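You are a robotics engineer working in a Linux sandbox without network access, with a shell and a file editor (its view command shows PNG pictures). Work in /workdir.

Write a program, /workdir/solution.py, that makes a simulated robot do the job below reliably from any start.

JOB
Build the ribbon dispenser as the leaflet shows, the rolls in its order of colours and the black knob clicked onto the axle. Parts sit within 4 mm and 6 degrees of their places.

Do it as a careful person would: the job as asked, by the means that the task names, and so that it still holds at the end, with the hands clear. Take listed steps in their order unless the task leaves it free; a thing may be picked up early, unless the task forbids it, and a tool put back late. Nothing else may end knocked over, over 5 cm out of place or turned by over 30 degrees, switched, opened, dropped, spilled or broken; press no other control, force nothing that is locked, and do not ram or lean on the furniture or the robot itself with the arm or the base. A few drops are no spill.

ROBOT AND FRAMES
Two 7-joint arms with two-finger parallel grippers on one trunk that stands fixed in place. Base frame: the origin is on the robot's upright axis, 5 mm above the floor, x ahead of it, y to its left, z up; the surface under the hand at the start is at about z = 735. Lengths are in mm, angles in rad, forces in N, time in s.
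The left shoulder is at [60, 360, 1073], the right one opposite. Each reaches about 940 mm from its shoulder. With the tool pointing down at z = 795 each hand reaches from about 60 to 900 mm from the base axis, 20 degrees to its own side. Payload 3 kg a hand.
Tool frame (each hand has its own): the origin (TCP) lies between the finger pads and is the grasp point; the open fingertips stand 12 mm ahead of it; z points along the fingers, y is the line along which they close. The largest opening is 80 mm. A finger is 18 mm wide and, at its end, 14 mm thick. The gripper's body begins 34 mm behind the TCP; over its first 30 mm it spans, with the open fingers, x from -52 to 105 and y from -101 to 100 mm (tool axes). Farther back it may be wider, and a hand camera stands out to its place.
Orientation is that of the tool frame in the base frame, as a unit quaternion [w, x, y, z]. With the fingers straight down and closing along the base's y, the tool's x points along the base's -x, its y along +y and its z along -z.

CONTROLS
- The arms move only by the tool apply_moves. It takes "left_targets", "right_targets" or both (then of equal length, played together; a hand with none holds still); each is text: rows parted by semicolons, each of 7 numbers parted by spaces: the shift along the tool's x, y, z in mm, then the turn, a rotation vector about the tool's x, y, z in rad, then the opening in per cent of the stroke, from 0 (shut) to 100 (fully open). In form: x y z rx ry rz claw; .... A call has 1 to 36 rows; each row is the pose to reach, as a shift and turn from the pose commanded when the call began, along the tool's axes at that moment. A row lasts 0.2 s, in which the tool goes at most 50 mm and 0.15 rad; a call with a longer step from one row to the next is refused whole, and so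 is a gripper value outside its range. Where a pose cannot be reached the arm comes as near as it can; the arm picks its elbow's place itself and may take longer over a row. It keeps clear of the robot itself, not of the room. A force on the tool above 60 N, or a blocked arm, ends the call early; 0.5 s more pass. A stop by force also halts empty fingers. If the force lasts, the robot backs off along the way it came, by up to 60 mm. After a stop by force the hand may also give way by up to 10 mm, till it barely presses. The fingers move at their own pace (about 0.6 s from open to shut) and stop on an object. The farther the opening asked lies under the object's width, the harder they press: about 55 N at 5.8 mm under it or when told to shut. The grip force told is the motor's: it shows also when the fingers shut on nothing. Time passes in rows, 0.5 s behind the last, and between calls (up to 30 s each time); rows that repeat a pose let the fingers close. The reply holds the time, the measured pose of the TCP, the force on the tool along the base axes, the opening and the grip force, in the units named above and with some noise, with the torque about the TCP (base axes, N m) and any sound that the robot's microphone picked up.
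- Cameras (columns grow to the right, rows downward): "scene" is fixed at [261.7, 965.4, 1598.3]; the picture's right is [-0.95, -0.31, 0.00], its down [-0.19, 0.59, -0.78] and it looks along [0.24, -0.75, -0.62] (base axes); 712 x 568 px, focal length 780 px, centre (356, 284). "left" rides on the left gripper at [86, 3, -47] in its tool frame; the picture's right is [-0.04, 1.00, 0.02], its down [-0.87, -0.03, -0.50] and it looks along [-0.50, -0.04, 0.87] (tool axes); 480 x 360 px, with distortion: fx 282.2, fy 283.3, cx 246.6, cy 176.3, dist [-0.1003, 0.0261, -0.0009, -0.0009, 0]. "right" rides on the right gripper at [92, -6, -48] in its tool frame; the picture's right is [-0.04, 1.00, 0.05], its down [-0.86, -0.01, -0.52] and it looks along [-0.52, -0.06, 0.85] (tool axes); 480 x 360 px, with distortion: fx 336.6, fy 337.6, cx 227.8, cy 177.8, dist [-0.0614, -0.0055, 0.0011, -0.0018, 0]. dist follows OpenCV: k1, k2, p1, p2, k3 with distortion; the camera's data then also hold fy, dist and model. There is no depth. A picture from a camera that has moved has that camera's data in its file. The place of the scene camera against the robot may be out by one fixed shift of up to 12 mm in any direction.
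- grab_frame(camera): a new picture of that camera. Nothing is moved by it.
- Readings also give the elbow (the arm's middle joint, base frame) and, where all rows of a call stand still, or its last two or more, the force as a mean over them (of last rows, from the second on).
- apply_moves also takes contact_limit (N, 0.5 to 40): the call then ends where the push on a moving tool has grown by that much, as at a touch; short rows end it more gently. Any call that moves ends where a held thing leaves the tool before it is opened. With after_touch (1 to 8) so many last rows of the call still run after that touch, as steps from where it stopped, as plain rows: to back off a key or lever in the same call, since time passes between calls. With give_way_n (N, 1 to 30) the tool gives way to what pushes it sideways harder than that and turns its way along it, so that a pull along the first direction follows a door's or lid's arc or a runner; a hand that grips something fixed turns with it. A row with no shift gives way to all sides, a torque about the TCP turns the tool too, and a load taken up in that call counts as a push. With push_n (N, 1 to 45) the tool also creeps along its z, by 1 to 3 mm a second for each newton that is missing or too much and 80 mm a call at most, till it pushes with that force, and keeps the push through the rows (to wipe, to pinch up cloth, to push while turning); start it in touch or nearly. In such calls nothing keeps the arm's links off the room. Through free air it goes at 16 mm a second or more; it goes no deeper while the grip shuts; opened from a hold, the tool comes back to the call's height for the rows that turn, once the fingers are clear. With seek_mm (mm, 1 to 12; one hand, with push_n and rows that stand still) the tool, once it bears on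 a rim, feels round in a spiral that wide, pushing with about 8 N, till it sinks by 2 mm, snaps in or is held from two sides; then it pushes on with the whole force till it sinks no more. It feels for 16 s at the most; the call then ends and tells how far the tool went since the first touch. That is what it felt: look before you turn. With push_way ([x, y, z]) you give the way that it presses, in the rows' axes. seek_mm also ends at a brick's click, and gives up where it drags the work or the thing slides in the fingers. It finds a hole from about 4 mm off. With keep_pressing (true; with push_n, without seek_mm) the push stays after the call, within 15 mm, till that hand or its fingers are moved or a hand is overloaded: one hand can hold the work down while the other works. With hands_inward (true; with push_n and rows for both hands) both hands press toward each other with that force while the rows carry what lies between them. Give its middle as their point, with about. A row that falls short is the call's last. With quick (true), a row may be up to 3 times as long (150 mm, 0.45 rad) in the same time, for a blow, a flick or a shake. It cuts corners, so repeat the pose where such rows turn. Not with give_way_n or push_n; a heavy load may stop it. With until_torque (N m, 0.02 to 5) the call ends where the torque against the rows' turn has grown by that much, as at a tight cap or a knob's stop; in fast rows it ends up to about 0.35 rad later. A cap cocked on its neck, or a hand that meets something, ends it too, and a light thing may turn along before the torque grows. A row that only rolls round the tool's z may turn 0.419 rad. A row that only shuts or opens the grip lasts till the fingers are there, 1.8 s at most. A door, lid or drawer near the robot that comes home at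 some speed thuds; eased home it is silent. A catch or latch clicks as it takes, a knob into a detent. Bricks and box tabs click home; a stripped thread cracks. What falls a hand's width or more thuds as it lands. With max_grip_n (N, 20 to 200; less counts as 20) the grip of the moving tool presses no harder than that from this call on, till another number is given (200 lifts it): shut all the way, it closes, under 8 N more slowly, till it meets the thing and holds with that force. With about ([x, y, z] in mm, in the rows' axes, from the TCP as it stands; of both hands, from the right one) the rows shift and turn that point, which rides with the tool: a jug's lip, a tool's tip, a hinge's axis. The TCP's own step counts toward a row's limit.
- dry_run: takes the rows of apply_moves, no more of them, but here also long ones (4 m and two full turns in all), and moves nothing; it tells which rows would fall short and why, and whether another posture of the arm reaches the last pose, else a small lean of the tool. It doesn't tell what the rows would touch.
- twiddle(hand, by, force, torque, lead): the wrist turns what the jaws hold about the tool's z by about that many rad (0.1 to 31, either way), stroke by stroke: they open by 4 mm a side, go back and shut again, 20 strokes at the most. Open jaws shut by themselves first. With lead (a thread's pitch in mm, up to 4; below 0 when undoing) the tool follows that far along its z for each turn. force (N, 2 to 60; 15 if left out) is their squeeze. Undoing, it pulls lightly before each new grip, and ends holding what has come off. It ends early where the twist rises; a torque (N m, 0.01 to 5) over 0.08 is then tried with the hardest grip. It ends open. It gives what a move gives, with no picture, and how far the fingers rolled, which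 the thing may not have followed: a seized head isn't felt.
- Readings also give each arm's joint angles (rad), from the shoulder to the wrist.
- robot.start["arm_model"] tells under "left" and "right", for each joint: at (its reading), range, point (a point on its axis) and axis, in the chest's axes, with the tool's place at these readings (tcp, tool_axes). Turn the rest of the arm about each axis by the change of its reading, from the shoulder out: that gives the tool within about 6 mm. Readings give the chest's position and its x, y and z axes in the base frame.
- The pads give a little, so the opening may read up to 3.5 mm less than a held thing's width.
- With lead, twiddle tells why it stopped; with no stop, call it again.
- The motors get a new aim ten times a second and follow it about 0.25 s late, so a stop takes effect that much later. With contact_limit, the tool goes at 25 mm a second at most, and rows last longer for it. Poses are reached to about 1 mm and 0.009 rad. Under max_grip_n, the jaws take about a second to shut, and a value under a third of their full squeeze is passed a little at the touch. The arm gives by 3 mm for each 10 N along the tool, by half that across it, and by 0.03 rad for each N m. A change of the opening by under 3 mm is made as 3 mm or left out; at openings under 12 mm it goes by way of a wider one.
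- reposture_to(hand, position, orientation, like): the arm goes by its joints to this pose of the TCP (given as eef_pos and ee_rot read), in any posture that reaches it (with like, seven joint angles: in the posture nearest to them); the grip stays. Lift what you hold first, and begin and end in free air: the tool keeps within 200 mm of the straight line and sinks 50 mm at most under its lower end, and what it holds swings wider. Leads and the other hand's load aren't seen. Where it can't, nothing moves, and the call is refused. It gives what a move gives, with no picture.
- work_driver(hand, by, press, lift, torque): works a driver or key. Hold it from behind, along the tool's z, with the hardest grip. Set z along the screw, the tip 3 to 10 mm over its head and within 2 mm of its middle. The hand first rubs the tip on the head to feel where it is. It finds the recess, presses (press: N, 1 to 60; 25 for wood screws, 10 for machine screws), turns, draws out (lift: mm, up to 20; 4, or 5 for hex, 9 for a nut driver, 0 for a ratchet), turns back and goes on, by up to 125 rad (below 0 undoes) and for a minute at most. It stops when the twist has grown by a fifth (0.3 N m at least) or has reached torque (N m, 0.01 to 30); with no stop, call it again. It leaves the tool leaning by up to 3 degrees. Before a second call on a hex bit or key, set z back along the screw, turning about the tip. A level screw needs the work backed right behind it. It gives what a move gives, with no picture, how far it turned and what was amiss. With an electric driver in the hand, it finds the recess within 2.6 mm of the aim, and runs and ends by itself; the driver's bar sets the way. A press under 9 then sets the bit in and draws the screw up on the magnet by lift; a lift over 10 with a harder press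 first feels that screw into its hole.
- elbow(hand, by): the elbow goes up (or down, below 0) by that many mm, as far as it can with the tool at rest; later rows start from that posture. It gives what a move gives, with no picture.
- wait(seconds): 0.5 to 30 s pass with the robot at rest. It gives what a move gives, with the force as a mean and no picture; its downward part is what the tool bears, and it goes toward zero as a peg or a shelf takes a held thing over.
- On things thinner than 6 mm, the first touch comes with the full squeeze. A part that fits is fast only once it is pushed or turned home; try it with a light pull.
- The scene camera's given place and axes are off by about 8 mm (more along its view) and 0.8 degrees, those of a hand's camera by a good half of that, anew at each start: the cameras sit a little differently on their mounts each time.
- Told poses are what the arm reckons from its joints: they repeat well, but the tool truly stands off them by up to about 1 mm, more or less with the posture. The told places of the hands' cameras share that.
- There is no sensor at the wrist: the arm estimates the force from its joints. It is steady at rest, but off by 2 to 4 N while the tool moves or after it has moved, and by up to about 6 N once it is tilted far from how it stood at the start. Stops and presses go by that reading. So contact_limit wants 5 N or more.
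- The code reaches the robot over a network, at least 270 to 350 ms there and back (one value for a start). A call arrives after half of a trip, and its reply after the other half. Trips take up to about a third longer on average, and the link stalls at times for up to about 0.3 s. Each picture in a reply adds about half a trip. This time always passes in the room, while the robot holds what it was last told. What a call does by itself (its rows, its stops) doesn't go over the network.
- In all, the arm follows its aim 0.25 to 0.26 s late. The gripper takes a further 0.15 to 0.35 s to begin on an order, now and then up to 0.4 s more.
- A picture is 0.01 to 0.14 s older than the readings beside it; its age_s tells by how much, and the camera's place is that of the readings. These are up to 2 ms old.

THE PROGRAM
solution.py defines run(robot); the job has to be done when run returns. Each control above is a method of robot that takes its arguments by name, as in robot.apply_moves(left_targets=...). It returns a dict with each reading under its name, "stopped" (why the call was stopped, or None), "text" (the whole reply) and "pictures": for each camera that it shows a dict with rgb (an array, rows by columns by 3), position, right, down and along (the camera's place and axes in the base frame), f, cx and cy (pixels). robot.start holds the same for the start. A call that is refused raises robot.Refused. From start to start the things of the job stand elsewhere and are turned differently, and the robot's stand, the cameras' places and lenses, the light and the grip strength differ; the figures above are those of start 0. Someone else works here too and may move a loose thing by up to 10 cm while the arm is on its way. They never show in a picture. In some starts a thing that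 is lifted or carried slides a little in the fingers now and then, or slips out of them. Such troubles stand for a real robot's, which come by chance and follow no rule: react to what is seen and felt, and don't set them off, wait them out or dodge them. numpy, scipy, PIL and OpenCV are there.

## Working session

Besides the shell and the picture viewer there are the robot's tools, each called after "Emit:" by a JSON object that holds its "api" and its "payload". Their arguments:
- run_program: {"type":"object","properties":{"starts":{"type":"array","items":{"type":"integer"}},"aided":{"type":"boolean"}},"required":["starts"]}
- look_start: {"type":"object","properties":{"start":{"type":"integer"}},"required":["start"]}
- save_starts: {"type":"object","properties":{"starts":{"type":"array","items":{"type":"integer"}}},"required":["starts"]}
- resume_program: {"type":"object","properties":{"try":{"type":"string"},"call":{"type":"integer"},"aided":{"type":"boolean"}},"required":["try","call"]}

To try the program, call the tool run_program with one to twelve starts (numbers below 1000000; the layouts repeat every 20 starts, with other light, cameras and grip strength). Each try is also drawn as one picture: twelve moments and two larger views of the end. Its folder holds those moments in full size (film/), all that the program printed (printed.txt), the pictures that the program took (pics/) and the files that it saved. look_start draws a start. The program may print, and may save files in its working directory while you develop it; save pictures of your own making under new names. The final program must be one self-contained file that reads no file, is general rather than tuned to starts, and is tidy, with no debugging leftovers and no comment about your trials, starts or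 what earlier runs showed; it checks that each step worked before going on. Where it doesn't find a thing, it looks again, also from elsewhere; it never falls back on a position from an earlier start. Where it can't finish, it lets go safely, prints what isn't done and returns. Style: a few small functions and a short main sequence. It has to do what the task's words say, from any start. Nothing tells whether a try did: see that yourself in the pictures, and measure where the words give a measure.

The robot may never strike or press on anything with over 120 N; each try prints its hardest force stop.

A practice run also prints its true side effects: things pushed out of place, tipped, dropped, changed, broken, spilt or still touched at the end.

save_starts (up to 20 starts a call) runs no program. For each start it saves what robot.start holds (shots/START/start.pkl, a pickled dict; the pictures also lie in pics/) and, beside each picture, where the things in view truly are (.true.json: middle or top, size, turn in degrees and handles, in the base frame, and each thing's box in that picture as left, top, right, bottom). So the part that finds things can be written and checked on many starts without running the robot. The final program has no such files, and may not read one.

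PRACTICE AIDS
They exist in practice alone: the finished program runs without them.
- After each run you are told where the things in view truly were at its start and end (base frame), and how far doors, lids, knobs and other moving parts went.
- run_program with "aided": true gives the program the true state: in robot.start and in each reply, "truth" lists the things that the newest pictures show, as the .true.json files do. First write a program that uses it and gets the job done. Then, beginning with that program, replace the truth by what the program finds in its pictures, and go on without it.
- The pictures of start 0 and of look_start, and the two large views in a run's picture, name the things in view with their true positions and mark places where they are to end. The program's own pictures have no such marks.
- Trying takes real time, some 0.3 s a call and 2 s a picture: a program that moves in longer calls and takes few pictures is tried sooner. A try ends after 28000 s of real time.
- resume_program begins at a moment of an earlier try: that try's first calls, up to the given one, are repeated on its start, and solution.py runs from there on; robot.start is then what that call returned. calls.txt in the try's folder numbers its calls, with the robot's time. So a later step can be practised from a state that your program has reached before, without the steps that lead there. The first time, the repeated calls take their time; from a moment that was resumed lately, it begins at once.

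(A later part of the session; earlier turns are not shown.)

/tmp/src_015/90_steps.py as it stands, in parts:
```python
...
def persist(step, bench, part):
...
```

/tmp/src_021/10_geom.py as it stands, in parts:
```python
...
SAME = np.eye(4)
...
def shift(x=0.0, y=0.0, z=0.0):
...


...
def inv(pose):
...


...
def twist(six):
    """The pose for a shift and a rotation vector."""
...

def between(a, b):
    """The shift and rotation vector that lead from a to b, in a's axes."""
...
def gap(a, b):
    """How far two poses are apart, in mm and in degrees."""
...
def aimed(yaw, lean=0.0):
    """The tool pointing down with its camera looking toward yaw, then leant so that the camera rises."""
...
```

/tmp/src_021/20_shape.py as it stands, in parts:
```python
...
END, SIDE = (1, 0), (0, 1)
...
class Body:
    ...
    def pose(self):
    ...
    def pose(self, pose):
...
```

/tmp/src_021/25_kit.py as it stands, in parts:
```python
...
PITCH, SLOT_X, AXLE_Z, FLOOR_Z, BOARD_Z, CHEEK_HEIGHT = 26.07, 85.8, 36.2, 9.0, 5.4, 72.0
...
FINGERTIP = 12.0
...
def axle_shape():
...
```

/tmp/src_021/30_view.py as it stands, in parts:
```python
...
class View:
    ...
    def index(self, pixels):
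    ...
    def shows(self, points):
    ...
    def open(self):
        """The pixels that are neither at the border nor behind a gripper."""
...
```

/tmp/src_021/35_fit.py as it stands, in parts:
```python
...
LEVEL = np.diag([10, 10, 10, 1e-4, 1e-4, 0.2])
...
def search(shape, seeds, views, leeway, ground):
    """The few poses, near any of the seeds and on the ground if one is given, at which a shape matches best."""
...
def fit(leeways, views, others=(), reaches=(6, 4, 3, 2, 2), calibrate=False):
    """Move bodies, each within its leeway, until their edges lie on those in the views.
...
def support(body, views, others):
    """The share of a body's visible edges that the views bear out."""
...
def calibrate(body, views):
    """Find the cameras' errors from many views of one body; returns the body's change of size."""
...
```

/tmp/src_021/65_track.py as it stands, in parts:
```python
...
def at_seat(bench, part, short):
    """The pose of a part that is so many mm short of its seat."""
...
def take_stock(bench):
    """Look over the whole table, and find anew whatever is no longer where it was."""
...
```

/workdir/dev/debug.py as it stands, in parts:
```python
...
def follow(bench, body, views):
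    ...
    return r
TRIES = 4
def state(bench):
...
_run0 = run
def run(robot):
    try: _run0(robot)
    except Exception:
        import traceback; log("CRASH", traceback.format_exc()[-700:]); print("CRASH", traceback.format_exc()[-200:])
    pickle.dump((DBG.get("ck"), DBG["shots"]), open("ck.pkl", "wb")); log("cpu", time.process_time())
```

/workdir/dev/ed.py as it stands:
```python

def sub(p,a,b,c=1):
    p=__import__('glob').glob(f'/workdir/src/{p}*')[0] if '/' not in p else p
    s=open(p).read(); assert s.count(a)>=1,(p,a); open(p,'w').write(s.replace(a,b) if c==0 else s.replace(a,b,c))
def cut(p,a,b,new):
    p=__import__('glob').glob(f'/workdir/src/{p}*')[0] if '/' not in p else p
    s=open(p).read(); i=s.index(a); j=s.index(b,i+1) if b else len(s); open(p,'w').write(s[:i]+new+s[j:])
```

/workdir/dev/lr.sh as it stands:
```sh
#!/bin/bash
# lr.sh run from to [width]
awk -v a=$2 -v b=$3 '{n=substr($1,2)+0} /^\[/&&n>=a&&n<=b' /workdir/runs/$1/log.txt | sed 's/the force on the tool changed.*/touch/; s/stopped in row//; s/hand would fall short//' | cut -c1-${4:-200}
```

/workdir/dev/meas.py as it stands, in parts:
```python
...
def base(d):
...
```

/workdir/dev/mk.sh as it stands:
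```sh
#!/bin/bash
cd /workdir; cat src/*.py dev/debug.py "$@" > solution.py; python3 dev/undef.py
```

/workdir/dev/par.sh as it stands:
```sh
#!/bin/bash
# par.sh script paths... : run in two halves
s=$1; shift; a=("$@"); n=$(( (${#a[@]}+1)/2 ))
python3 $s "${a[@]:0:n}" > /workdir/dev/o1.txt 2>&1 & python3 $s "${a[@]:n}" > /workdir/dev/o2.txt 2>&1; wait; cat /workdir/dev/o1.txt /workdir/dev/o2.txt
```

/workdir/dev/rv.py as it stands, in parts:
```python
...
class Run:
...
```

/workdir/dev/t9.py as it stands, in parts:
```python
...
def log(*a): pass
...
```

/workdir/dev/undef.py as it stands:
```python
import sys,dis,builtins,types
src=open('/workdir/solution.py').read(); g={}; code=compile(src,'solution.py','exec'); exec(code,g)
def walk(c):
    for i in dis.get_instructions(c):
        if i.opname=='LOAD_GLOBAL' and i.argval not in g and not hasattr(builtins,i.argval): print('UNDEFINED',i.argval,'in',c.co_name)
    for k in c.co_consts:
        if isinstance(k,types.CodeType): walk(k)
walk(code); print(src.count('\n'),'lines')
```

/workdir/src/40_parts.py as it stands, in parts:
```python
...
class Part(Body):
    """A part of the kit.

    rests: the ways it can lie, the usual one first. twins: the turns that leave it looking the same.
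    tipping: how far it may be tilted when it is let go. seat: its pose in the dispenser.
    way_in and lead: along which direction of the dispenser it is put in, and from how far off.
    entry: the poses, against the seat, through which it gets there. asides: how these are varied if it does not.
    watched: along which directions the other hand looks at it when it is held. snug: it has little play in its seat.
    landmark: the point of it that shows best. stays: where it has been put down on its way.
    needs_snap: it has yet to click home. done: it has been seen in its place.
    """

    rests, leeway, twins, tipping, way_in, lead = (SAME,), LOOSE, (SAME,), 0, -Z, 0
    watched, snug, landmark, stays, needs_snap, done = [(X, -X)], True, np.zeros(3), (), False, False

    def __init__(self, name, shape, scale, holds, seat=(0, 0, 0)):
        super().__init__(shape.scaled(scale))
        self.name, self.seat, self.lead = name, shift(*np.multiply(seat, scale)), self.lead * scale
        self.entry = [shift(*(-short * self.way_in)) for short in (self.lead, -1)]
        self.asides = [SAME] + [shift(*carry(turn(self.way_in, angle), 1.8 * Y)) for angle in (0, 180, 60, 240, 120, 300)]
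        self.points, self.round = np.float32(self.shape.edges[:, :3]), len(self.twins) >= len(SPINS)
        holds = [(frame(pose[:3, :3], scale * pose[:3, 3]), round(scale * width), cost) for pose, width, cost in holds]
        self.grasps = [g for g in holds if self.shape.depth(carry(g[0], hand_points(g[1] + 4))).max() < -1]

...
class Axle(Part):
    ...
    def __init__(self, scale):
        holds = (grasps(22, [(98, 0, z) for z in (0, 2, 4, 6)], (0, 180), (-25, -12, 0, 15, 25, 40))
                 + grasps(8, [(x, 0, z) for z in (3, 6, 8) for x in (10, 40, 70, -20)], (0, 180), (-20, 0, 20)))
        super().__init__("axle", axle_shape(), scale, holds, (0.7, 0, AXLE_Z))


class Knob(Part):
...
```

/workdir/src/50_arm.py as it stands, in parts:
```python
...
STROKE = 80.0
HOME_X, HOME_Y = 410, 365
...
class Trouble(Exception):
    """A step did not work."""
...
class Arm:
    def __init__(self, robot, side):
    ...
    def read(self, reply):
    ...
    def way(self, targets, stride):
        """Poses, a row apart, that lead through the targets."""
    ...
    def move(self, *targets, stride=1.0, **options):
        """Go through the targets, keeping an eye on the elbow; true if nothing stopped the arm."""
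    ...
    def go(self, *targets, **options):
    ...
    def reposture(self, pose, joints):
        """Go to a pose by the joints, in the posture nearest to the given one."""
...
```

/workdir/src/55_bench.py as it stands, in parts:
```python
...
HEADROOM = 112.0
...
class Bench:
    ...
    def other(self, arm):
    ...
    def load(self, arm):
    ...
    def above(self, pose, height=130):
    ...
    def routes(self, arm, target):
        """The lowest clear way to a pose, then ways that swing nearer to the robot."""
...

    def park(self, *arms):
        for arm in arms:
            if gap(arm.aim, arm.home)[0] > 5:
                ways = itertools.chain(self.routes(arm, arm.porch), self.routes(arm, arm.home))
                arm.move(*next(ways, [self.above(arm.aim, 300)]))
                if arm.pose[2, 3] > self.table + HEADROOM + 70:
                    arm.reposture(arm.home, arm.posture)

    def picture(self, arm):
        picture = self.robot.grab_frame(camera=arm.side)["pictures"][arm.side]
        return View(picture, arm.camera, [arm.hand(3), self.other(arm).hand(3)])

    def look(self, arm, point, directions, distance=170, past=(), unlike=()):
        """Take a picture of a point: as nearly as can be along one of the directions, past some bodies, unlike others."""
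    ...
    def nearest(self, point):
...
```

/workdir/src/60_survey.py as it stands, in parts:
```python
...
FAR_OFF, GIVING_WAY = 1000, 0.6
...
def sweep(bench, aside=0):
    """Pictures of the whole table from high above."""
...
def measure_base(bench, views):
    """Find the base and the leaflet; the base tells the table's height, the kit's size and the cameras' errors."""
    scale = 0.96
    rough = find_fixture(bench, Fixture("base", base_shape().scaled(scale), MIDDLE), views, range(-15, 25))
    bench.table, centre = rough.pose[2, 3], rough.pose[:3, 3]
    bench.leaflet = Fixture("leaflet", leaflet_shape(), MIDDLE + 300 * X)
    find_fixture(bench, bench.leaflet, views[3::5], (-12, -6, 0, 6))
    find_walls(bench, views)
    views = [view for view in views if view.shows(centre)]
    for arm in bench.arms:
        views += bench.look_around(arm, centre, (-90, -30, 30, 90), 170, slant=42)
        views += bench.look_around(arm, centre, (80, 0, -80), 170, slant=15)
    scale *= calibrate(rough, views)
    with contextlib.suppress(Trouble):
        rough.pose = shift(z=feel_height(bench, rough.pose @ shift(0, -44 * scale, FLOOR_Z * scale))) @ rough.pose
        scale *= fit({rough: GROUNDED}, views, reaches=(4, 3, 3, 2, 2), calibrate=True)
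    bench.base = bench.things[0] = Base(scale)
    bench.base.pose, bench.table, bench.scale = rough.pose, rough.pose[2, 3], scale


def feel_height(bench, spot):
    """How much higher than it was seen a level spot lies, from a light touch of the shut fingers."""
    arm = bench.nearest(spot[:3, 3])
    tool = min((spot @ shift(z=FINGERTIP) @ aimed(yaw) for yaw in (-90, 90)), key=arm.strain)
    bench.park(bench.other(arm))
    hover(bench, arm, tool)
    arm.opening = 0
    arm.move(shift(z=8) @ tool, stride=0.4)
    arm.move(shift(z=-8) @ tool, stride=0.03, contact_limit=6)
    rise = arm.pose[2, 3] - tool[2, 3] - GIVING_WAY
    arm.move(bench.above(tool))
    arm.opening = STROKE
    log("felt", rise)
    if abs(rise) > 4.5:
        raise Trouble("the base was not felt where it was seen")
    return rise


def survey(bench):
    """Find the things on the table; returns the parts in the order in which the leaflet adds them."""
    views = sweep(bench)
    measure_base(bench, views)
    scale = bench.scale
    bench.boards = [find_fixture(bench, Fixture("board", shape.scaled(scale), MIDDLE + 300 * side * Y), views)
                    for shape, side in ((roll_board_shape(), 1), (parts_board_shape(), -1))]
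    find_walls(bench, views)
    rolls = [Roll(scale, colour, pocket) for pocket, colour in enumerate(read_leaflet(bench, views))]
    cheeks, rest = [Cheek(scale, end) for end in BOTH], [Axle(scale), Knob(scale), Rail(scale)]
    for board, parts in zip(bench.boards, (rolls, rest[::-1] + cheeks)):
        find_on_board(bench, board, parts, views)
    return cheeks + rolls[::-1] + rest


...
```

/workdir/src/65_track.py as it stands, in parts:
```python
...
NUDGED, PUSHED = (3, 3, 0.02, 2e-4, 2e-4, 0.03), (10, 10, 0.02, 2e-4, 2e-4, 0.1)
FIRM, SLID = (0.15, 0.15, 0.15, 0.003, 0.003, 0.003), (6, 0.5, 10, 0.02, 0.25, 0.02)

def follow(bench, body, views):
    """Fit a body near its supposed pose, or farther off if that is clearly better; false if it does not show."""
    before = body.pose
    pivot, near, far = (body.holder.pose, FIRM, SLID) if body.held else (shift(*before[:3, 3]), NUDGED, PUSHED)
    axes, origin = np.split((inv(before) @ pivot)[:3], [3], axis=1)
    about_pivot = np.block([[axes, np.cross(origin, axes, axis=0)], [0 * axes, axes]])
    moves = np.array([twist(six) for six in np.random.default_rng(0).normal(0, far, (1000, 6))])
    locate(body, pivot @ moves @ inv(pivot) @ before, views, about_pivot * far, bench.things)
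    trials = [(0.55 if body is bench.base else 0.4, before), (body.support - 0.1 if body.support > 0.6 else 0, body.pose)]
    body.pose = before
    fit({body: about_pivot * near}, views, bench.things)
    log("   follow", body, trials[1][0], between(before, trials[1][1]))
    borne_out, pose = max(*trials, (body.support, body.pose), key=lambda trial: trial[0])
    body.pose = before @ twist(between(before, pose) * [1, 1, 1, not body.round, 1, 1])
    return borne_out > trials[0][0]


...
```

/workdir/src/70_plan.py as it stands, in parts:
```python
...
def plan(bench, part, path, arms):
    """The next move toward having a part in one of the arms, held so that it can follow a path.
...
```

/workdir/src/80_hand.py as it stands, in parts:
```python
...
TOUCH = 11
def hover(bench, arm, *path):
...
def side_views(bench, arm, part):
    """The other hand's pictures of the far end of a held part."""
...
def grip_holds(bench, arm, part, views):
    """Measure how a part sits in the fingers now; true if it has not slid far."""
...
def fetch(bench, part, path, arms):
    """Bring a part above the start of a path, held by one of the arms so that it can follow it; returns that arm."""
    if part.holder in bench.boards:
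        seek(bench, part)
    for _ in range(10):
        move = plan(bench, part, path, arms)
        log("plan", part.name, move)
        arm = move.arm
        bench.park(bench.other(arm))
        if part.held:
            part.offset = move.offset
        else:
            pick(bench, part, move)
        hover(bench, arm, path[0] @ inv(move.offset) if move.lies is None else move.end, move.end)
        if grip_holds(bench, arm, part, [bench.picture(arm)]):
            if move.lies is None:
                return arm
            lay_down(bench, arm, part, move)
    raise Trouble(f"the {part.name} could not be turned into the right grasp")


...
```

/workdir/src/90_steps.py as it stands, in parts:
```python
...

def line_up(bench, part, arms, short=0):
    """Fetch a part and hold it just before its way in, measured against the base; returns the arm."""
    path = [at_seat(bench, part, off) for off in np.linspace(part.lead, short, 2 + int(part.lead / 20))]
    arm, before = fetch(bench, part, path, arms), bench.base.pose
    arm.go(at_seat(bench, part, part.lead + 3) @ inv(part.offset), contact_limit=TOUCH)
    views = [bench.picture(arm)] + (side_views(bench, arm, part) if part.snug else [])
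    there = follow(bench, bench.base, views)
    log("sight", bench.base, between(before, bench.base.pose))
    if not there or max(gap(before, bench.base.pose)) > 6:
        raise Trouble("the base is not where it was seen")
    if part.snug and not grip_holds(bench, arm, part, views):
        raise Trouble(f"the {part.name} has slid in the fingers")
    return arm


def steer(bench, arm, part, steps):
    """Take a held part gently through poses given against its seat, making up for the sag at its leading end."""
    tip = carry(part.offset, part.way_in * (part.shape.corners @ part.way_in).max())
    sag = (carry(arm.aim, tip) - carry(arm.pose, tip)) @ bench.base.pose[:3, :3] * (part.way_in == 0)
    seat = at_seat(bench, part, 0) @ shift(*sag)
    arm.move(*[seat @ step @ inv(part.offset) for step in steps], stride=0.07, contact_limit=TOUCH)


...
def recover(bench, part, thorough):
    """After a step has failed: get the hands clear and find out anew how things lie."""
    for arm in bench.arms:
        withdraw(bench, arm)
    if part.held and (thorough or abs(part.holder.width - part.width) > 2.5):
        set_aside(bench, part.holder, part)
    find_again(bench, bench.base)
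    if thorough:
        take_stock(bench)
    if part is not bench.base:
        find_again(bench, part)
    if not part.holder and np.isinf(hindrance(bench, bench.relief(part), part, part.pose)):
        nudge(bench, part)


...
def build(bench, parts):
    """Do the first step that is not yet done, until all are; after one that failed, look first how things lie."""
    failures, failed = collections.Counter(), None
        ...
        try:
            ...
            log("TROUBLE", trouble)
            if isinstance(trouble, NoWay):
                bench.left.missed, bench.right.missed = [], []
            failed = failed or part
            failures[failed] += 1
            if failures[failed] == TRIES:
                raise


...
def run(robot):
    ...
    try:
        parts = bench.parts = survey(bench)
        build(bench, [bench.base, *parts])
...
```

```bash
cd /workdir; dev/lr.sh 025_start15 28 135 170 | grep -v "find .*roll\|wall"; dev/lr.sh 025_start15 485 560 170 | grep -v "follow base"
```

```text
[28 45s] find base s0.82 True 300 0.61 [668.4 -39.6 741.9] [ 0.22 -0.97 -0.  ]
[28 45s] find leaflet s0.90 True 300 0.55 [940.  -61.6 745.8] [ 0.07 -1.   -0.  ]
[77 144s]    move: {'contact_limit': 6}  4 (right hand): touch;  r[-1.   -0.7   1.3   0.05 -0.15 -0.13][625. -45. 784.]
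[78 145s] felt 14.09
[78 145s] find board s0.78 True 300 0.49 [587.8 295.3 748.8] [-0.23 -0.97  0.  ]
[78 145s] find board s0.81 True 300 0.59 [ 616.3 -309.4  749.6] [ 0.14 -0.99  0.  ]
[111 234s] find rail s0.92 e[ 0.4 -0.9 -0.1] True 230 0.68 [ 491.4 -247.9  765.9] [-0.23  0.97 -0.02]
[111 234s] find knob s0.97 e[ 1.3 -0.1  0.4] True 230 0.76 [ 663.3 -454.1  757.4] [ 0.03 -0.02 -1.  ]
[111 234s] find axle s0.76 e[ 1.3  0.2 -2. ] True 230 0.59 [ 598.3 -315.8  765. ] [ 0.14 -0.99  0.  ]
[111 234s] find left cheek s0.90 e[ 0.6 -0.4 -1.1] True 230 0.54 [ 689.6 -253.5  787.8] [ 0.14 -0.99  0.  ]
[111 234s] find right cheek s0.85 e[ 1.7 -0.7 -0.9] True 230 0.54 [ 699.7 -327.7  787.9] [-0.13  0.99 -0.  ]
[114 256s] checkpoint
[114 256s] plan base w56 r(665,-36,772 y-257 l-0 d606 r30)>r(610,-10,772 y-270 l-0 d572 r13)
[118 264s]    follow base s0.21 e[ 54.3 -32.3  -0.1] 0.84 [-42.6 -42.3   0.    0.    0.   -1.1]
[118 264s] pick base s0.21 e[ 1.6  0.6 -0.1] (60.00 1.11)
[118 264s] TROUBLE the base is not where it was seen
[131 285s] find base s0.94 e[0.9 0.5 0.1] True 25 0.70 [613.2  -3.9 749.1] [ 0.21 -0.98  0.  ]
[134 296s] checkpoint
[134 296s] plan base w56 l(613,-4,772 y-78 l-0 d582 r1)>l(610,-10,772 y-90 l-0 d582 r-11)
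[487 1003s]    follow board s0.97 0.87 [-0.3  0.2  0.  -0.   0.   0. ]
[487 1003s] find axle s0.77 e[ 0.8 -0.3 -0.8] True 25 0.58 [ 597.8 -316.3  766.2] [ 0.14 -0.99  0.  ]
[487 1003s] plan axle w21 r(610,-407,770 y-262 l-25 d502 r74)>r(612,-119,787 y-270 l-25 d499 r42)
[490 1011s]    follow axle s0.82 e[ 1.4  0.3 -0.8] 0.71 [-0.5  0.7 -0.   0.  -0.  -0.4]
[490 1011s] pick axle s0.82 e[ 1.4  0.3 -0.8] (0.50 0.44)
[497 1023s]    follow axle s0.75 e[ 1.1 -0.  -5.2] 0 [  8.    1.7 -89.9   3.2 -43.9   1.2]
[497 1023s] grip axle s0.75 e[ 1.1 -0.  -5.2] [ 0.   0.  -0.1 -0.  -0.  -0. ] 1 19.10
[506 1042s] sight base s0.95 e[ 1.  -0.9 -0.1] [ 0.3  0.1  0.  -0.   0.   0. ]
[506 1042s]    follow axle s0.60 e[ 1.4  0.6 -5.2] 0.94 [ 1.2  0.4  4.3 -0.   2.8  0.1]
[506 1042s] grip axle s0.60 e[ 1.6 -0.5 -0.9] [1.2 0.4 4.3 0.  2.8 0.1] 3 19.10
[506 1042s] TROUBLE the axle has slid in the fingers
[522 1073s] find base s0.91 e[ 0.7 -0.8 -0.2] True 25 0.34 [612.2 -11.8 748.9] [ 0. -1. -0.]
[525 1083s] checkpoint
[525 1083s] plan axle w19 r(410,-365,1100 y-0 l5 d369 r-44)>r(612,-118,787 y90 l-22 d499 r40)
[529 1089s]    follow axle s0.52 e[ 1.2  3.9 28.8] 0 [ 63.1  -0.5 -49.8  -0.3 -29.6   0.5]
[529 1089s] grip axle s0.52 e[ 1.2  3.9 28.8] [-0.  -0.   0.1 -0.  -0.  -0. ] 1 19.60
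[538 1108s] sight base s0.83 e[ 0.9 -1.6 -0.1] [-2.2  0.2  0.  -0.  -0.   0. ]
[538 1108s]    follow axle s0.42 e[ 1.4 -0.3 14.1] 0.83 [  0.2  -0.5 -15.    1.5 -10.1   0.2]
[538 1108s] grip axle s0.42 e[ 1.  -0.5 -1. ] [  0.2  -0.5 -15.    0.  -10.1   0.2] 3 19.60
[538 1108s] TROUBLE the axle has slid in the fingers
[559 1154s] find base s0.85 e[1.4 0.3 0.2] True 25 0.30 [612.8  -7.7 749.3] [ 0. -1. -0.]
```

```bash
cd /workdir; dev/lr.sh 025_start13 455 580 190 | grep -v "follow base\|    at "; dev/lr.sh 025_start17 455 463 260
```

```text
[457 930s] checkpoint
[466 941s]    follow board s0.97 0.87 [ 0.3 -0.3 -0.  -0.   0.   0.1]
[466 941s] find axle s0.73 e[-0.3  0.2 -0.6] True 25 0.60 [ 666.7 -295.8  756.4] [-0.19 -0.98  0.05]
[466 941s] plan axle w20 r(649,-384,765 y79 l-22 d509 r54)>r(621,-75,780 y-265 l-25 d528 r44)
[469 948s]    follow axle s0.84 e[-0.8 -3.2  1.3] 0.73 [ 3.6  0.2 -0.2  0.   0.   0.1]
[469 948s] pick axle s0.84 e[-0.8 -3.2  1.3] (3.51 0.06)
[476 960s]    follow axle s0.00 e[-0.  -3.5  2.5] 0.59 [ -1.    0.7 -56.5   0.7 -18.5  -0.2]
[476 960s] grip axle s0.00 e[  0.5  -2.4 -53.9] [ -1.    0.7 -56.5  -0.  -18.5  -0.2] 1 19.10
[483 974s]    follow axle s0.62 e[ 0.6 -3.5  2.2] 0.99 [-2.7 -0.7 -1.6  0.9  0.6  0.1]
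[486 989s] grip2 axle s0.62 e[ 0.1 -0.8  1. ] [-2.7 -0.7 -1.6  0.   0.6  0.1]
[494 1003s] sight base s0.93 e[-0.  -0.1  0.2] [ 0.5  0.2  0.  -0.   0.   0. ]
[494 1003s]    follow axle s0.84 e[-1.3 -0.8  1.1] 0.85 [-1.6 -1.7  1.5 -1.4  0.8  1.2]
[494 1003s] grip axle s0.84 e[-2.7  0.6  2.4] [-1.6 -1.7  1.5  0.   0.8  1.2] 3 19.10
[501 1017s] in [178.5  -2.    0.8   0.1   0.1  -0.9] base s0.74 e[-0.2  0.4  0.2] [-12.7  -0.    0.   -0.   -0.    0.6]
[506 1025s] in [178.5  -0.3   0.2   0.1   0.1  -1.1] base s0.72 e[-0.4  0.4  0.2] [-13.1   0.2  -0.   -0.    0.    0.8]
[511 1033s] in [178.5  -4.    0.1   0.1   0.1  -0.5] base s0.71 e[-0.6  0.1  0.3] [-12.9   0.3   0.    0.    0.    0.4]
[516 1041s] in [178.7  -1.1  -0.5   0.1  -0.   -0.7] base s0.65 e[-0.1  0.1  0.3] [-13.2   0.2   0.    0.    0.    0.7]
[521 1049s] in [173.9  -3.3   2.1   0.1  -0.1  -0.3] base s0.75 e[-0.3  0.4  0.3] [-9.4  0.1  0.  -0.   0.   0.5]
[526 1057s] in [178.5  -1.5  -1.2   0.1  -0.1  -0.5] base s0.63 e[-0.1 -0.4  0.3] [-12.4   0.   -0.   -0.    0.    0.5]
[531 1065s] in [178.   -0.2   2.2   0.   -0.1  -0.6] base s0.65 e[ 0.2 -0.   0.3] [-12.7  -0.8  -0.   -0.   -0.    0.6]
[532 1068s] TROUBLE the axle did not go in
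[548 1092s] find base s0.72 e[ 1.3 -4.6 -0.3] True 25 0.27 [601.6 110.6 744. ] [ 0.16 -0.99 -0.  ]
[551 1101s] checkpoint
[551 1101s] plan axle w19 r(410,-365,1100 y-0 l5 d370 r-45)>r(620,2,784 y-262 l-24 d561 r39)
[555 1107s]    follow axle s0.65 e[-2.1  0.5  1.4] 0 [ 11.3   0.6 -49.7   0.9 -18.3   0.2]
[555 1107s] grip axle s0.65 e[-2.1  0.5  1.4] [ 0.  0. -0. -0. -0.  0.] 1 19.10
[565 1128s] sight base s0.80 e[0.8 0.1 1.7] [-4.7  0.3 -0.   0.  -0.   0. ]
[565 1128s]    follow axle s0.68 e[-2.5  0.4  2.3] 0.86 [ 0.3  1.5 -1.9 -1.1 -0.5 -1.2]
[565 1128s] grip axle s0.68 e[-0.8  0.3  0.4] [ 0.3  1.5 -1.9 -0.  -0.5 -1.2] 3 19.10
[572 1142s] in [165.1   0.8  -0.6   0.2   0.   -0. ] base s0.89 e[0.  0.3 1.7] [-0.3 -0.7 -0.   0.  -0.  -0.1]
[577 1157s] in [14.6 -0.1  0.4  0.2 -0.1 -0. ] base s0.89 e[0.2 0.2 1.7] [ 0.1  0.2 -0.   0.   0.   0. ]
[460 1000s]    follow yellow roll s0.98 e[ 0.  -0.6 -0.3] 0.94 [ 1.7 -0.2  0.9  0.1  1.4  0.5]
[460 1000s] grip yellow roll s0.98 e[ 0.  -0.6 -0.3] [ 0. -0. -0.  0.  0. -0.] 1 45.90
[461 1004s]    move: {'contact_limit': 11}  2 (right hand): touch;  r[ 0.5  -0.5   0.5  -0.01  0.08  0.04][610. -38. 817.]
[461 1004s] TROUBLE the right arm did not get to its aim
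```

View /workdir/runs/025_start13/f494_follow_axle.jpg

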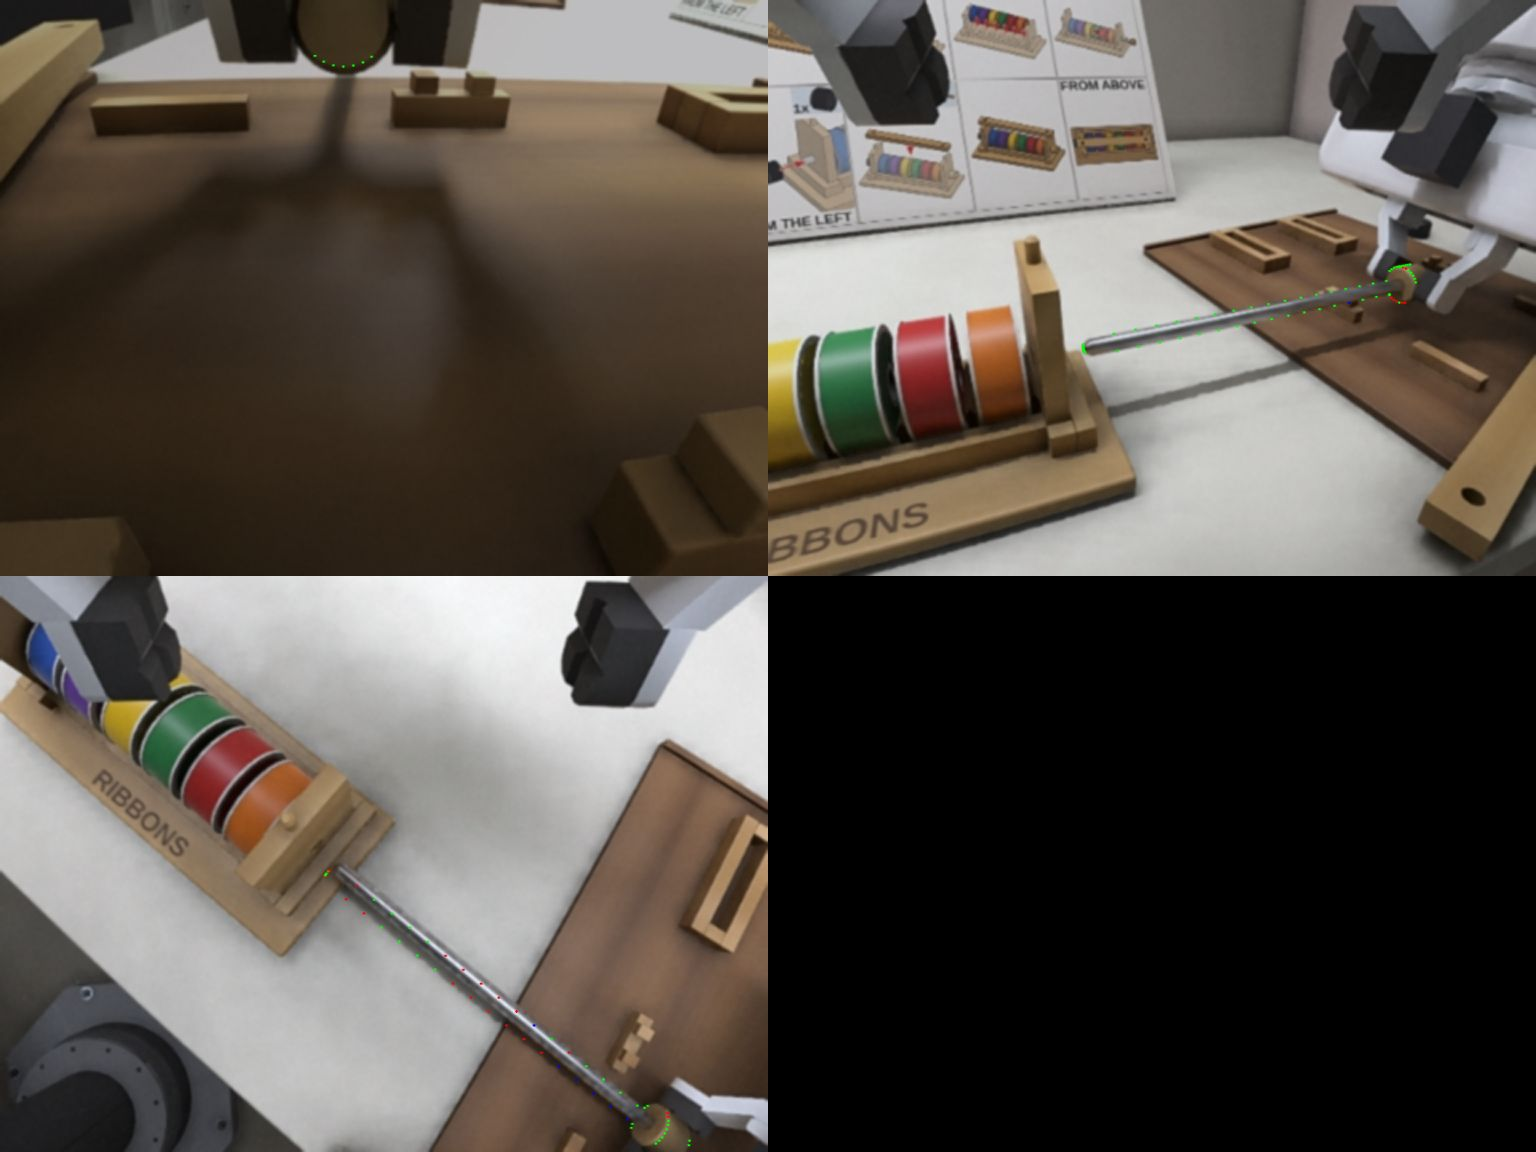

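```bash
cd /workdir; grep -hE "grip axle.* 3 [0-9]" runs/01[89]*/log.txt runs/02[15]*/log.txt | cut -d' ' -f5- | cut -c1-90
```

```text
s1.01 e[ 0.6 -0.1 -0.1] [ 0.   0.2  0.1  0.   0.  -0.1] 3 19.00
s0.64 e[ 0.4 -0.7  0.2] [0.1 0.1 3.5 0.  2.1 0. ] 3 20.90
s0.51 e[ 5.2 -1.2 -2.7] [-1.5  8.  -8.9 -0.  -3.9 -3.5] 3 21.40
s0.86 e[1.2 0.3 0.3] [ 0.1 -0.1 -0.  -0.  -0.   0.1] 3 21.60
s0.90 e[-0.3 -0.3 -0.5] [ 0.1 -0.2 -0.1  0.   0.   0.1] 3 19.80
s0.91 e[-0.1  0.6 -1. ] [ 0.  -0.3  0.2 -0.   0.1  0.1] 3 19.60
s0.91 e[-0.9 -1.1  0.5] [-0.1 -0.1 -0.4  0.  -0.2  0. ] 3 19.70
s0.82 e[ 0.3  1.1 -1.1] [ 0.1  0.1  0.3 -0.   0.1 -0.1] 3 20.00
s0.72 e[0.1 0.4 0.1] [-3.3 -0.6 -1.2 -0.   0.4  0.3] 3 19.90
s0.75 e[ 0.3 -0.4  1.4] [-1.1 -0.2 -2.5 -0.  -2.2 -0.1] 3 20.20
s0.81 e[-0.7 -0.4  1.1] [-0.1  0.  -0.4 -0.  -0.1 -0. ] 3 21.10
s0.92 e[ 0.  -0.3  0.7] [-0.1  0.  -0.1  0.  -0.  -0. ] 3 19.80
s1.03 e[-0.7  1.   1.2] [ 0.  -0.2 -0.2 -0.  -0.2  0.1] 3 20.50
s0.68 e[-0.3  0.8  1.2] [ 0.2  0.2 -5.8 -0.  -4.  -0.4] 3 20.10
s0.65 e[ 3.8 -2.  -3.5] [  2.6   4.3 -15.5  -0.   -9.   -2.2] 3 20.40
s0.98 e[-0.1  0.1  1.5] [-0.1  0.   0.  -0.   0.1  0. ] 3 20.10
s0.70 e[ 0.5  0.6 -0.1] [-2.3 -0.3  0.1 -0.   1.3  0.2] 3 19.60
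s0.58 e[0.6 3.7 0.3] [-2.4 -0.8  4.2 -0.   2.3  0.3] 3 19.90
s0.78 e[0.3 1.  1.1] [ 0.   0.3  0.   0.   0.  -0.2] 3 20.30
s0.84 e[-2.7  0.6  2.4] [-1.6 -1.7  1.5  0.   0.8  1.2] 3 19.10
s0.68 e[-0.8  0.3  0.4] [ 0.3  1.5 -1.9 -0.  -0.5 -1.2] 3 19.10
s0.60 e[ 1.6 -0.5 -0.9] [1.2 0.4 4.3 0.  2.8 0.1] 3 19.10
s0.42 e[ 1.  -0.5 -1. ] [  0.2  -0.5 -15.    0.  -10.1   0.2] 3 19.60
s0.67 e[ 1.6 -0.5  0.3] [-1.4 -0.2 -0.3 -0.   1.   0.2] 3 19.40
s1.02 e[-0.2 -0.4 -0.2] [ 0.   0.2  0.3 -0.   0.1 -0.1] 3 20.10
s1.03 e[ 0.1 -0.7 -0.6] [-0.1 -0.1 -0.1 -0.  -0.   0.1] 3 19.80
s0.96 e[ 0.5 -0.   0.8] [-0.  -0.3 -0.1 -0.  -0.   0.2] 3 19.70
```

```bash
cd /workdir; cp -r src /tmp/src_025; cat dev/t9.py; awk '{for(i=5;i<=NF;i++){k=$i; sub(/\(.*/,"",k); c[$3" "($4>1?"multi":"one")" "(i==5?"un":"pert")" "k]++}} END{for(k in c) print k,c[k]}' /tmp/t9.txt | sort | tr '\n' ';'; cut -d' ' -f1 /tmp/t9.txt | uniq | tr '\n' ' '
```

```text
exec(open('/workdir/dev/rv.py').read())
import re
def log(*a): pass
if os.environ.get('PATCH'): exec(open(os.environ['PATCH']).read())
rng=np.random.default_rng(1)
for name in sys.argv[1:]:
    r=Run(name); seen=collections.Counter()
    for l in open(r.dir+'/log.txt'):
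        m=re.match(r'\[(\d+) \d+s\] grip (.*) s([\d.]+) e\[(.*?)\] \[(.*?)\] (\d) ',l)
        if not m: continue
        c,n=int(m[1]),int(m[6]); kind=m[2].split()[-1]
        if np.abs(np.float32(m[5].split())).max()>1 or np.abs(np.float32(m[4].split())).max()>1.6 or kind=='base': continue
        seen[kind,n]+=1
        if seen[kind,n]>3: continue
        b,parts=moment(r,c); p,=[p for p in parts if p.name==m[2]]
        cs=[s[0] for s in r.shots if s[0]<=c][-n:]; vs=r.views(cs[0],c); true=p.pose; out=[]
        for k in range(4):
            six=np.array([rng.normal(0,3),0,rng.normal(0,4),0,rng.normal(0,.14),0])*(k>0)
            p.pose=p.holder.pose@twist(six)@inv(p.holder.pose)@true; before=p.pose
            ok=follow(b,p,vs); e=gap(true,p.pose); mv=max(gap(before,p.pose))
            out.append(('ok' if e[0]<2 and e[1]<3 else 'flag' if not ok else 'WRONG' if mv>1.5 else 'MISS')+(f'({e[0]:.0f},{e[1]:.0f})' if not(e[0]<2 and e[1]<3) else ''))
        print(name,c,kind,n,*out,flush=True)
axle multi pert WRONG 7;axle multi pert flag 1;axle multi pert ok 13;axle multi un ok 7;axle one pert MISS 14;axle one pert WRONG 13;axle one pert flag 3;axle one un ok 10;cheek multi pert MISS 5;cheek multi pert WRONG 6;cheek multi pert ok 52;cheek multi un ok 21;cheek one pert MISS 24;cheek one pert WRONG 6;cheek one pert ok 33;cheek one un ok 21;rail multi pert MISS 3;rail multi pert WRONG 5;rail multi pert ok 13;rail multi un ok 7;rail one pert MISS 1;rail one pert WRONG 11;rail one pert ok 3;rail one un ok 5;roll one pert MISS 7;roll one pert WRONG 22;roll one pert ok 61;roll one un ok 30;019_start1 019_start2 019_start5 019_start8 019_start9 019_start19 018_start0 018_start3 018_start6 018_start7 
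```

```bash
cd /workdir; cat > /tmp/e.py <<'E'
exec(open('/workdir/dev/ed.py').read())
sub('65','(6, 0.5, 10, 0.02, 0.25, 0.02)','(6, 0.1, 10, 0.002, 0.25, 0.002)')
sub('65','''    moves = np.array([twist(six) for six in np.random.default_rng(0).normal(0, far, (1000, 6))])
''','''    moves = np.array([twist(six) for six in np.random.default_rng(0).normal(0, np.linspace(0.1, 1.2, 3000)[:, None] * far)])
''')
cut('90','def line_up','def steer','''def line_up(bench, part, arms, short=0):
    """Fetch a part and hold it just before its way in, measured against the base; returns the arm."""
    for _ in range(3):
        path = [at_seat(bench, part, off) for off in np.linspace(part.lead, short, 2 + int(part.lead / 20))]
        arm, before = fetch(bench, part, path, arms), bench.base.pose
        arm.go(at_seat(bench, part, part.lead + 3) @ inv(part.offset), contact_limit=TOUCH)
        views = [bench.picture(arm)]
        if part.snug or support(bench.base, views, bench.things) < 0.5:
            views += side_views(bench, arm, part)
        there = follow(bench, bench.base, views)
        log("sight", bench.base, between(before, bench.base.pose))
        if not there or max(gap(before, bench.base.pose)) > 6:
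            raise Trouble("the base is not where it was seen")
        if len(views) == 1 or grip_holds(bench, arm, part, views):
            return arm
    raise Trouble(f"the {part.name} keeps sliding in the fingers")


''')
sub('40','''        super().__init__("axle", axle_shape(), scale, holds, (0.7, 0, AXLE_Z))
''','''        super().__init__("axle", axle_shape(), scale, holds, (0.7, 0, AXLE_Z))
        self.asides = [SAME, *self.asides[1::2][::2], self.asides[4]]
''')
sub('40','self.asides = [SAME, *self.asides[1::2][::2], self.asides[4]]','self.asides = self.asides[:4]')
sub('40','(0, 180, 60, 240, 120, 300)','(0, 120, 240, 180, 300, 60)')
cut('60','def feel_height','def survey','''def feel_height(bench, spot):
    """How much higher than it was seen a level spot lies, from a light touch of the shut fingers."""
    arm = bench.nearest(spot[:3, 3])
    tool = min((spot @ shift(z=FINGERTIP) @ aimed(yaw) for yaw in (-90, 90)), key=arm.strain)
    bench.park(bench.other(arm))
    hover(bench, arm, tool)
    for limit in (6, 7, 9):
        arm.opening = 0
        arm.move(shift(z=8) @ tool, stride=0.4, contact_limit=TOUCH)
        arm.move(shift(z=-8) @ tool, stride=0.03, contact_limit=limit)
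        rise = arm.pose[2, 3] - tool[2, 3] - GIVING_WAY
        arm.move(bench.above(tool))
        arm.opening = STROKE
        log("felt", rise)
        if abs(rise) < 3.5:
            return rise
    raise Trouble("the base was not felt where it was seen")


''')
E
python3 /tmp/e.py; sed -i 's/if seen\[kind,n\]>3: continue/if seen[kind,n]>3 or (n==1 and kind!="roll"): continue/' dev/t9.py
cat > dev/t9s.sh <<'E'
awk '{for(i=5;i<=NF;i++){k=$i; sub(/\(.*/,"",k); c[$3" "($4>1?"multi":"one")" "(i==5?"un":"pert")" "k]++}} END{for(k in c) print k,c[k]}' $1 | sort | tr '\n' ';'
E
time dev/par.sh dev/t9.py 019_start{1,2,5,8,9,19} 018_start{0,3,6,7} > /tmp/t9b.txt; bash dev/t9s.sh /tmp/t9b.txt
```

```text
axle multi pert WRONG 1;axle multi pert ok 20;axle multi un ok 7;cheek multi pert MISS 5;cheek multi pert WRONG 4;cheek multi pert ok 54;cheek multi un ok 21;rail multi pert flag 1;rail multi pert ok 20;rail multi un ok 7;roll one pert MISS 9;roll one pert WRONG 20;roll one pert flag 1;roll one pert ok 60;roll one un WRONG 1;roll one un ok 29;
real	2m19.119s
user	4m24.161s
sys	0m0.687s
```

```bash
cd /workdir; ls runs/025_start15/film; sed -n 70,79p runs/025_start15/calls.txt; grep -E "[A-Z]" /tmp/t9b.txt | head -50
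```

```text
00_0s.png
01_36s.png
02_91s.png
03_145s.png
04_267s.png
05_379s.png
06_599s.png
07_828s.png
08_1023s.png
09_1198s.png
10_1484s.png
11_1676s.png
70 120.1 s grab_frame
71 120.7 s dry_run
72 123.6 s apply_moves
73 123.9 s grab_frame
74 138.1 s dry_run
75 140.0 s apply_moves
76 142.1 s apply_moves
77 143.8 s apply_moves
78 145.4 s apply_moves
79 158.6 s apply_moves
019_start1 188 cheek 2 ok ok MISS(2,0) ok
019_start2 289 roll 1 ok MISS(1,7) MISS(0,6) WRONG(21,36)
019_start8 233 roll 1 WRONG(1,5) WRONG(1,3) WRONG(1,3) WRONG(1,3)
019_start9 273 roll 1 ok ok WRONG(2,1) WRONG(2,1)
019_start9 299 roll 1 ok WRONG(2,1) WRONG(2,1) WRONG(2,1)
019_start9 324 roll 1 ok MISS(4,5) WRONG(1,10) ok
019_start19 184 cheek 2 ok ok MISS(2,0) ok
019_start19 210 roll 1 ok ok WRONG(2,3) WRONG(3,3)
019_start19 304 roll 1 ok WRONG(5,2) WRONG(5,2) WRONG(4,2)
019_start19 330 roll 1 ok MISS(4,4) MISS(5,7) WRONG(6,17)
018_start0 145 cheek 2 ok WRONG(13,0) WRONG(13,0) WRONG(13,0)
018_start0 201 cheek 2 ok MISS(2,4) MISS(3,1) WRONG(4,0)
018_start0 229 roll 1 ok ok ok WRONG(10,19)
018_start3 242 cheek 2 ok MISS(6,9) ok ok
018_start3 353 roll 1 ok ok WRONG(3,1) ok
018_start6 256 roll 1 ok MISS(2,2) ok ok
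018_start7 204 roll 1 ok MISS(0,10) WRONG(21,29) flag(9,13)
018_start7 206 roll 1 ok MISS(4,8) MISS(3,1) WRONG(14,9)
018_start7 430 axle 3 ok WRONG(2,0) ok ok
```

```bash
cd /workdir; cat > /tmp/cal.py <<'E'
exec(open('/workdir/dev/rv.py').read())
import re
for name in sys.argv[1:]:
    r=Run(name); b=r.b; c=int(re.search(r'\[(\d+) \d+s\] felt',open(r.dir+'/log.txt').read())[1])
    vs=[v for v in r.views(0,c) if v.shows(b.base.pose[:3,3])]
    fit({b.base:LEVEL},vs,reaches=(3,2,2)); print(name,len(vs),round(b.base.support,2),end='; ')
E
dev/par.sh /tmp/cal.py 025_start{13,15,16,17,18,19} 021_start{1,10,11,12,5} 019_start{2,8,9} 018_start{0,3,4,6,7,14}
```

```text
025_start13 22 0.94; 025_start15 20 0.94; 025_start16 20 0.95; 025_start17 23 0.92; 025_start18 22 0.92; 025_start19 22 0.93; 021_start1 23 0.93; 021_start10 23 0.92; 021_start11 23 0.94; 021_start12 20 0.9; 021_start5 20 0.94; 019_start2 22 0.9; 019_start8 22 0.94; 019_start9 23 0.89; 018_start0 20 0.92; 018_start3 20 0.89; 018_start4 23 0.91; 018_start6 20 0.92; 018_start7 22 0.93; 018_start14 21 0.94; 
```

```bash
cd /workdir; cat > /tmp/e.py <<'E'
exec(open('/workdir/dev/ed.py').read())
cut('55','    def park','    def picture','''    def park(self, *arms):
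        """Take arms home; one that holds something waits over the table, so that nothing can fall to the floor."""
        for arm in arms:
            if self.load(arm):
                wait = shift(self.boards[self.arms.index(arm)].pose[0, 3], HOME_Y * arm.sign, self.table + 190) @ aimed(0)
                arm.move(*next(self.routes(arm, wait), [self.above(arm.aim, 190)]))
            elif gap(arm.aim, arm.home)[0] > 5:
                ways = itertools.chain(self.routes(arm, arm.porch), self.routes(arm, arm.home))
                arm.move(*next(ways, [self.above(arm.aim, 300)]))
                if arm.pose[2, 3] > self.table + HEADROOM + 70:
                    arm.reposture(arm.home, arm.posture)

''')
sub('60','''    scale *= calibrate(rough, views)
''','''    scale *= calibrate(rough, views)
    if rough.support < 0.7:
        raise Trouble("the pictures of the base do not agree")
''')
sub('60','''def survey(bench):
    """Find the things on the table; returns the parts in the order in which the leaflet adds them."""
    views = sweep(bench)
''','''def survey(bench):
    """Find the things on the table; returns the parts in the order in which the leaflet adds them."""
    bench.things = []
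    for arm in bench.arms:
        arm.camera.error, arm.missed = np.zeros(6), []
    views = sweep(bench)
''')
sub('90','''def run(robot):''','''def persist(step, bench):
    for _ in range(2):
        with contextlib.suppress(Trouble, bench.robot.Refused):
            return step(bench)
        log("TROUBLE in survey")
    return step(bench)


def run(robot):''')
sub('90','bench.parts = survey(bench)','bench.parts = persist(survey, bench)')
sub('80','''        move = plan(bench, part, path, arms)
''','''        move = part.move = plan(bench, part, path, arms)
''')
sub('90','''    if thorough:
        take_stock(bench)
''','''    if thorough:
        take_stock(bench)
        if part.move:
            part.move.arm.missed.append(part.move.end)
''')
sub('90','''    """After a step has failed: get the hands clear and find out anew how things lie."""''','''    """After a step has failed: get the hands clear and find out anew how things lie.

    A thorough recovery also puts the part down, looks over the whole table and rules out the last move.
    """''')
sub('90','''            if isinstance(trouble, NoWay):
                bench.left.missed, bench.right.missed = [], []
            failed = failed or part
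''','''            failed = failed or part
            if isinstance(trouble, NoWay):
                bench.left.missed, bench.right.missed, failed.move = [], [], None
''')
sub('40','''    landmark: the point of it that shows best. stays: where it has been put down on its way.
''','''    landmark: the point of it that shows best. stays: where it has been put down on its way. move: its latest move.
''')
sub('40','''    watched, snug, landmark, stays, needs_snap, done = [(X, -X)], True, np.zeros(3), (), False, False''','''    watched, snug, landmark = [(X, -X)], True, np.zeros(3)
    stays, move, needs_snap, done = (), None, False, False''')
E
python3 /tmp/e.py; sed -i 's/^TRIES = 4/TRIES = 5/' dev/debug.py; dev/mk.sh; dev/lr.sh 025_start15 660 720 200 | head -20;  dev/lr.sh 025_start17 355 425 200 | head -20; dev/lr.sh 021_start11 760 770 200
```

```text
2004 lines
[660 1350s]    follow board s0.98 0.88 [ 0.3 -0.5 -0.  -0.  -0.  -0. ]
[660 1350s] find knob s0.94 e[ 0.9 -0.5  0.6] True 25 0.56 [ 662.9 -454.5  757.6] [ 0.  0. -1.]
[664 1358s]    hole -1.00 -1.00 0.99
[664 1358s] plan knob w21 r(661,-458,765 y57 l-25 d509 r42)>r(515,3,767 y-210 l48 d487 r30) via
[668 1366s]    follow knob s0.90 e[ 1.2 -0.6  0.6] 0.80 [ 0.  -0.3 -0.2 10.7  0.  -0. ]
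[668 1366s] pick knob s0.90 e[ 1.2 -0.6  0.6] (0.35 0.00)
[674 1378s]    move: {} heard: thud |  7 (right hand): the held thing left the tool; =measured r[ 1.    0.3  -0.1   0.14  0.11 -0.13][ 634. -375.  910.]
[674 1378s] TROUBLE the right arm did not get to its aim
[688 1398s] find base s0.84 e[ 1.   0.4 -0.2] True 25 0.29 [612.5  -5.6 748.9] [ 0. -1.  0.]
[698 1416s]    follow board s0.98 0.88 [-0.2  0.2  0.  -0.  -0.   0.1]
[698 1416s] find knob s0.97 e[ 1.2 -0.6 -1.6] True 25 0.66 [ 702.2 -372.6  761.4] [0.02 0.01 1.  ]
[703 1429s]    hole 1.00 1.00 0.57
[707 1438s] checkpoint
[707 1438s] plan knob w21 r(703,-375,770 y-70 l48 d649 r-95)>r(465,97,765 y30 l-25 d473 r-74) via
[711 1446s]    follow knob s0.92 e[ 0.8 -0.1 -0.4] 0.82 [ 0.  -0.2  0.6  4.9 -0.  -0. ]
[711 1446s] pick knob s0.92 e[ 0.8 -0.1 -0.4] (0.64 0.00)
[719 1463s] grip knob s0.92 e[0.4 0.9 1.8] 19.40
[357 784s]    follow yellow roll s1.10 e[-0.2 -0.1 -0.3] 1.01 [-0.2 -0.3  0.  -0.  -0.   0.6]
[357 784s] pick yellow roll s1.10 e[-0.2 -0.1 -0.3] (0.35 0.03)
[363 798s]    move: {}  13 (left hand): the held thing left the tool; =measured l[ 0.2   0.5  -0.2   0.11 -0.01 -0.02][619. -20. 881.]
[363 798s] TROUBLE the left arm did not get to its aim
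[379 824s] find base s0.63 e[ -9.7 -16.5  -0.1] True 25 0.30 [603.9 -48.2 731.8] [-0.49 -0.87  0.  ]
[389 843s] find yellow roll s0.26 e[ -6.   44.2 -10.3] False 25 0.00 [602.    2.2 756.7] [ 0.05  0.12 -0.99]
[399 860s] find yellow roll s1.00 e[-0.4 -0.4  0.7] True 150 0.30 [478.6  23.6 741.7] [ 0.04 -0.04 -1.  ]
[410 883s] find yellow roll s1.07 e[-0.5 -0.2 -0.6] True 25 0.28 [478.5  23.8 740.4] [-0.03  0.02 -1.  ]
[413 893s] checkpoint
[413 893s] plan yellow roll w47 r(475,25,747 y-203 l47 d473 r32)>r(516,47,761 y30 l-35 d464 r-70) via
[418 906s]    follow yellow roll s1.27 e[-0.9 -0.2  0.3] 1.17 [ 0.   0.3 -0.2  0.3  0.   0. ]
[418 906s] pick yellow roll s1.27 e[-0.9 -0.2  0.3] (0.40 0.00)
[762 1603s]    follow rail s0.98 e[ 0.2 -0.1  0.7] 0.68 [102.2   0.3   0.2  -0.   -0.    0. ]
[762 1603s] pick rail s0.98 e[ 0.2 -0.1  0.7] (0.33 0.05)
[768 1615s]    move: {}  4 (right hand): the held thing left the tool; =measured r[-0.9  -0.2   2.6  -0.01 -0.13 -0.01][ 595. -507.  906.]
[768 1615s] TROUBLE the right arm did not get to its aim
```

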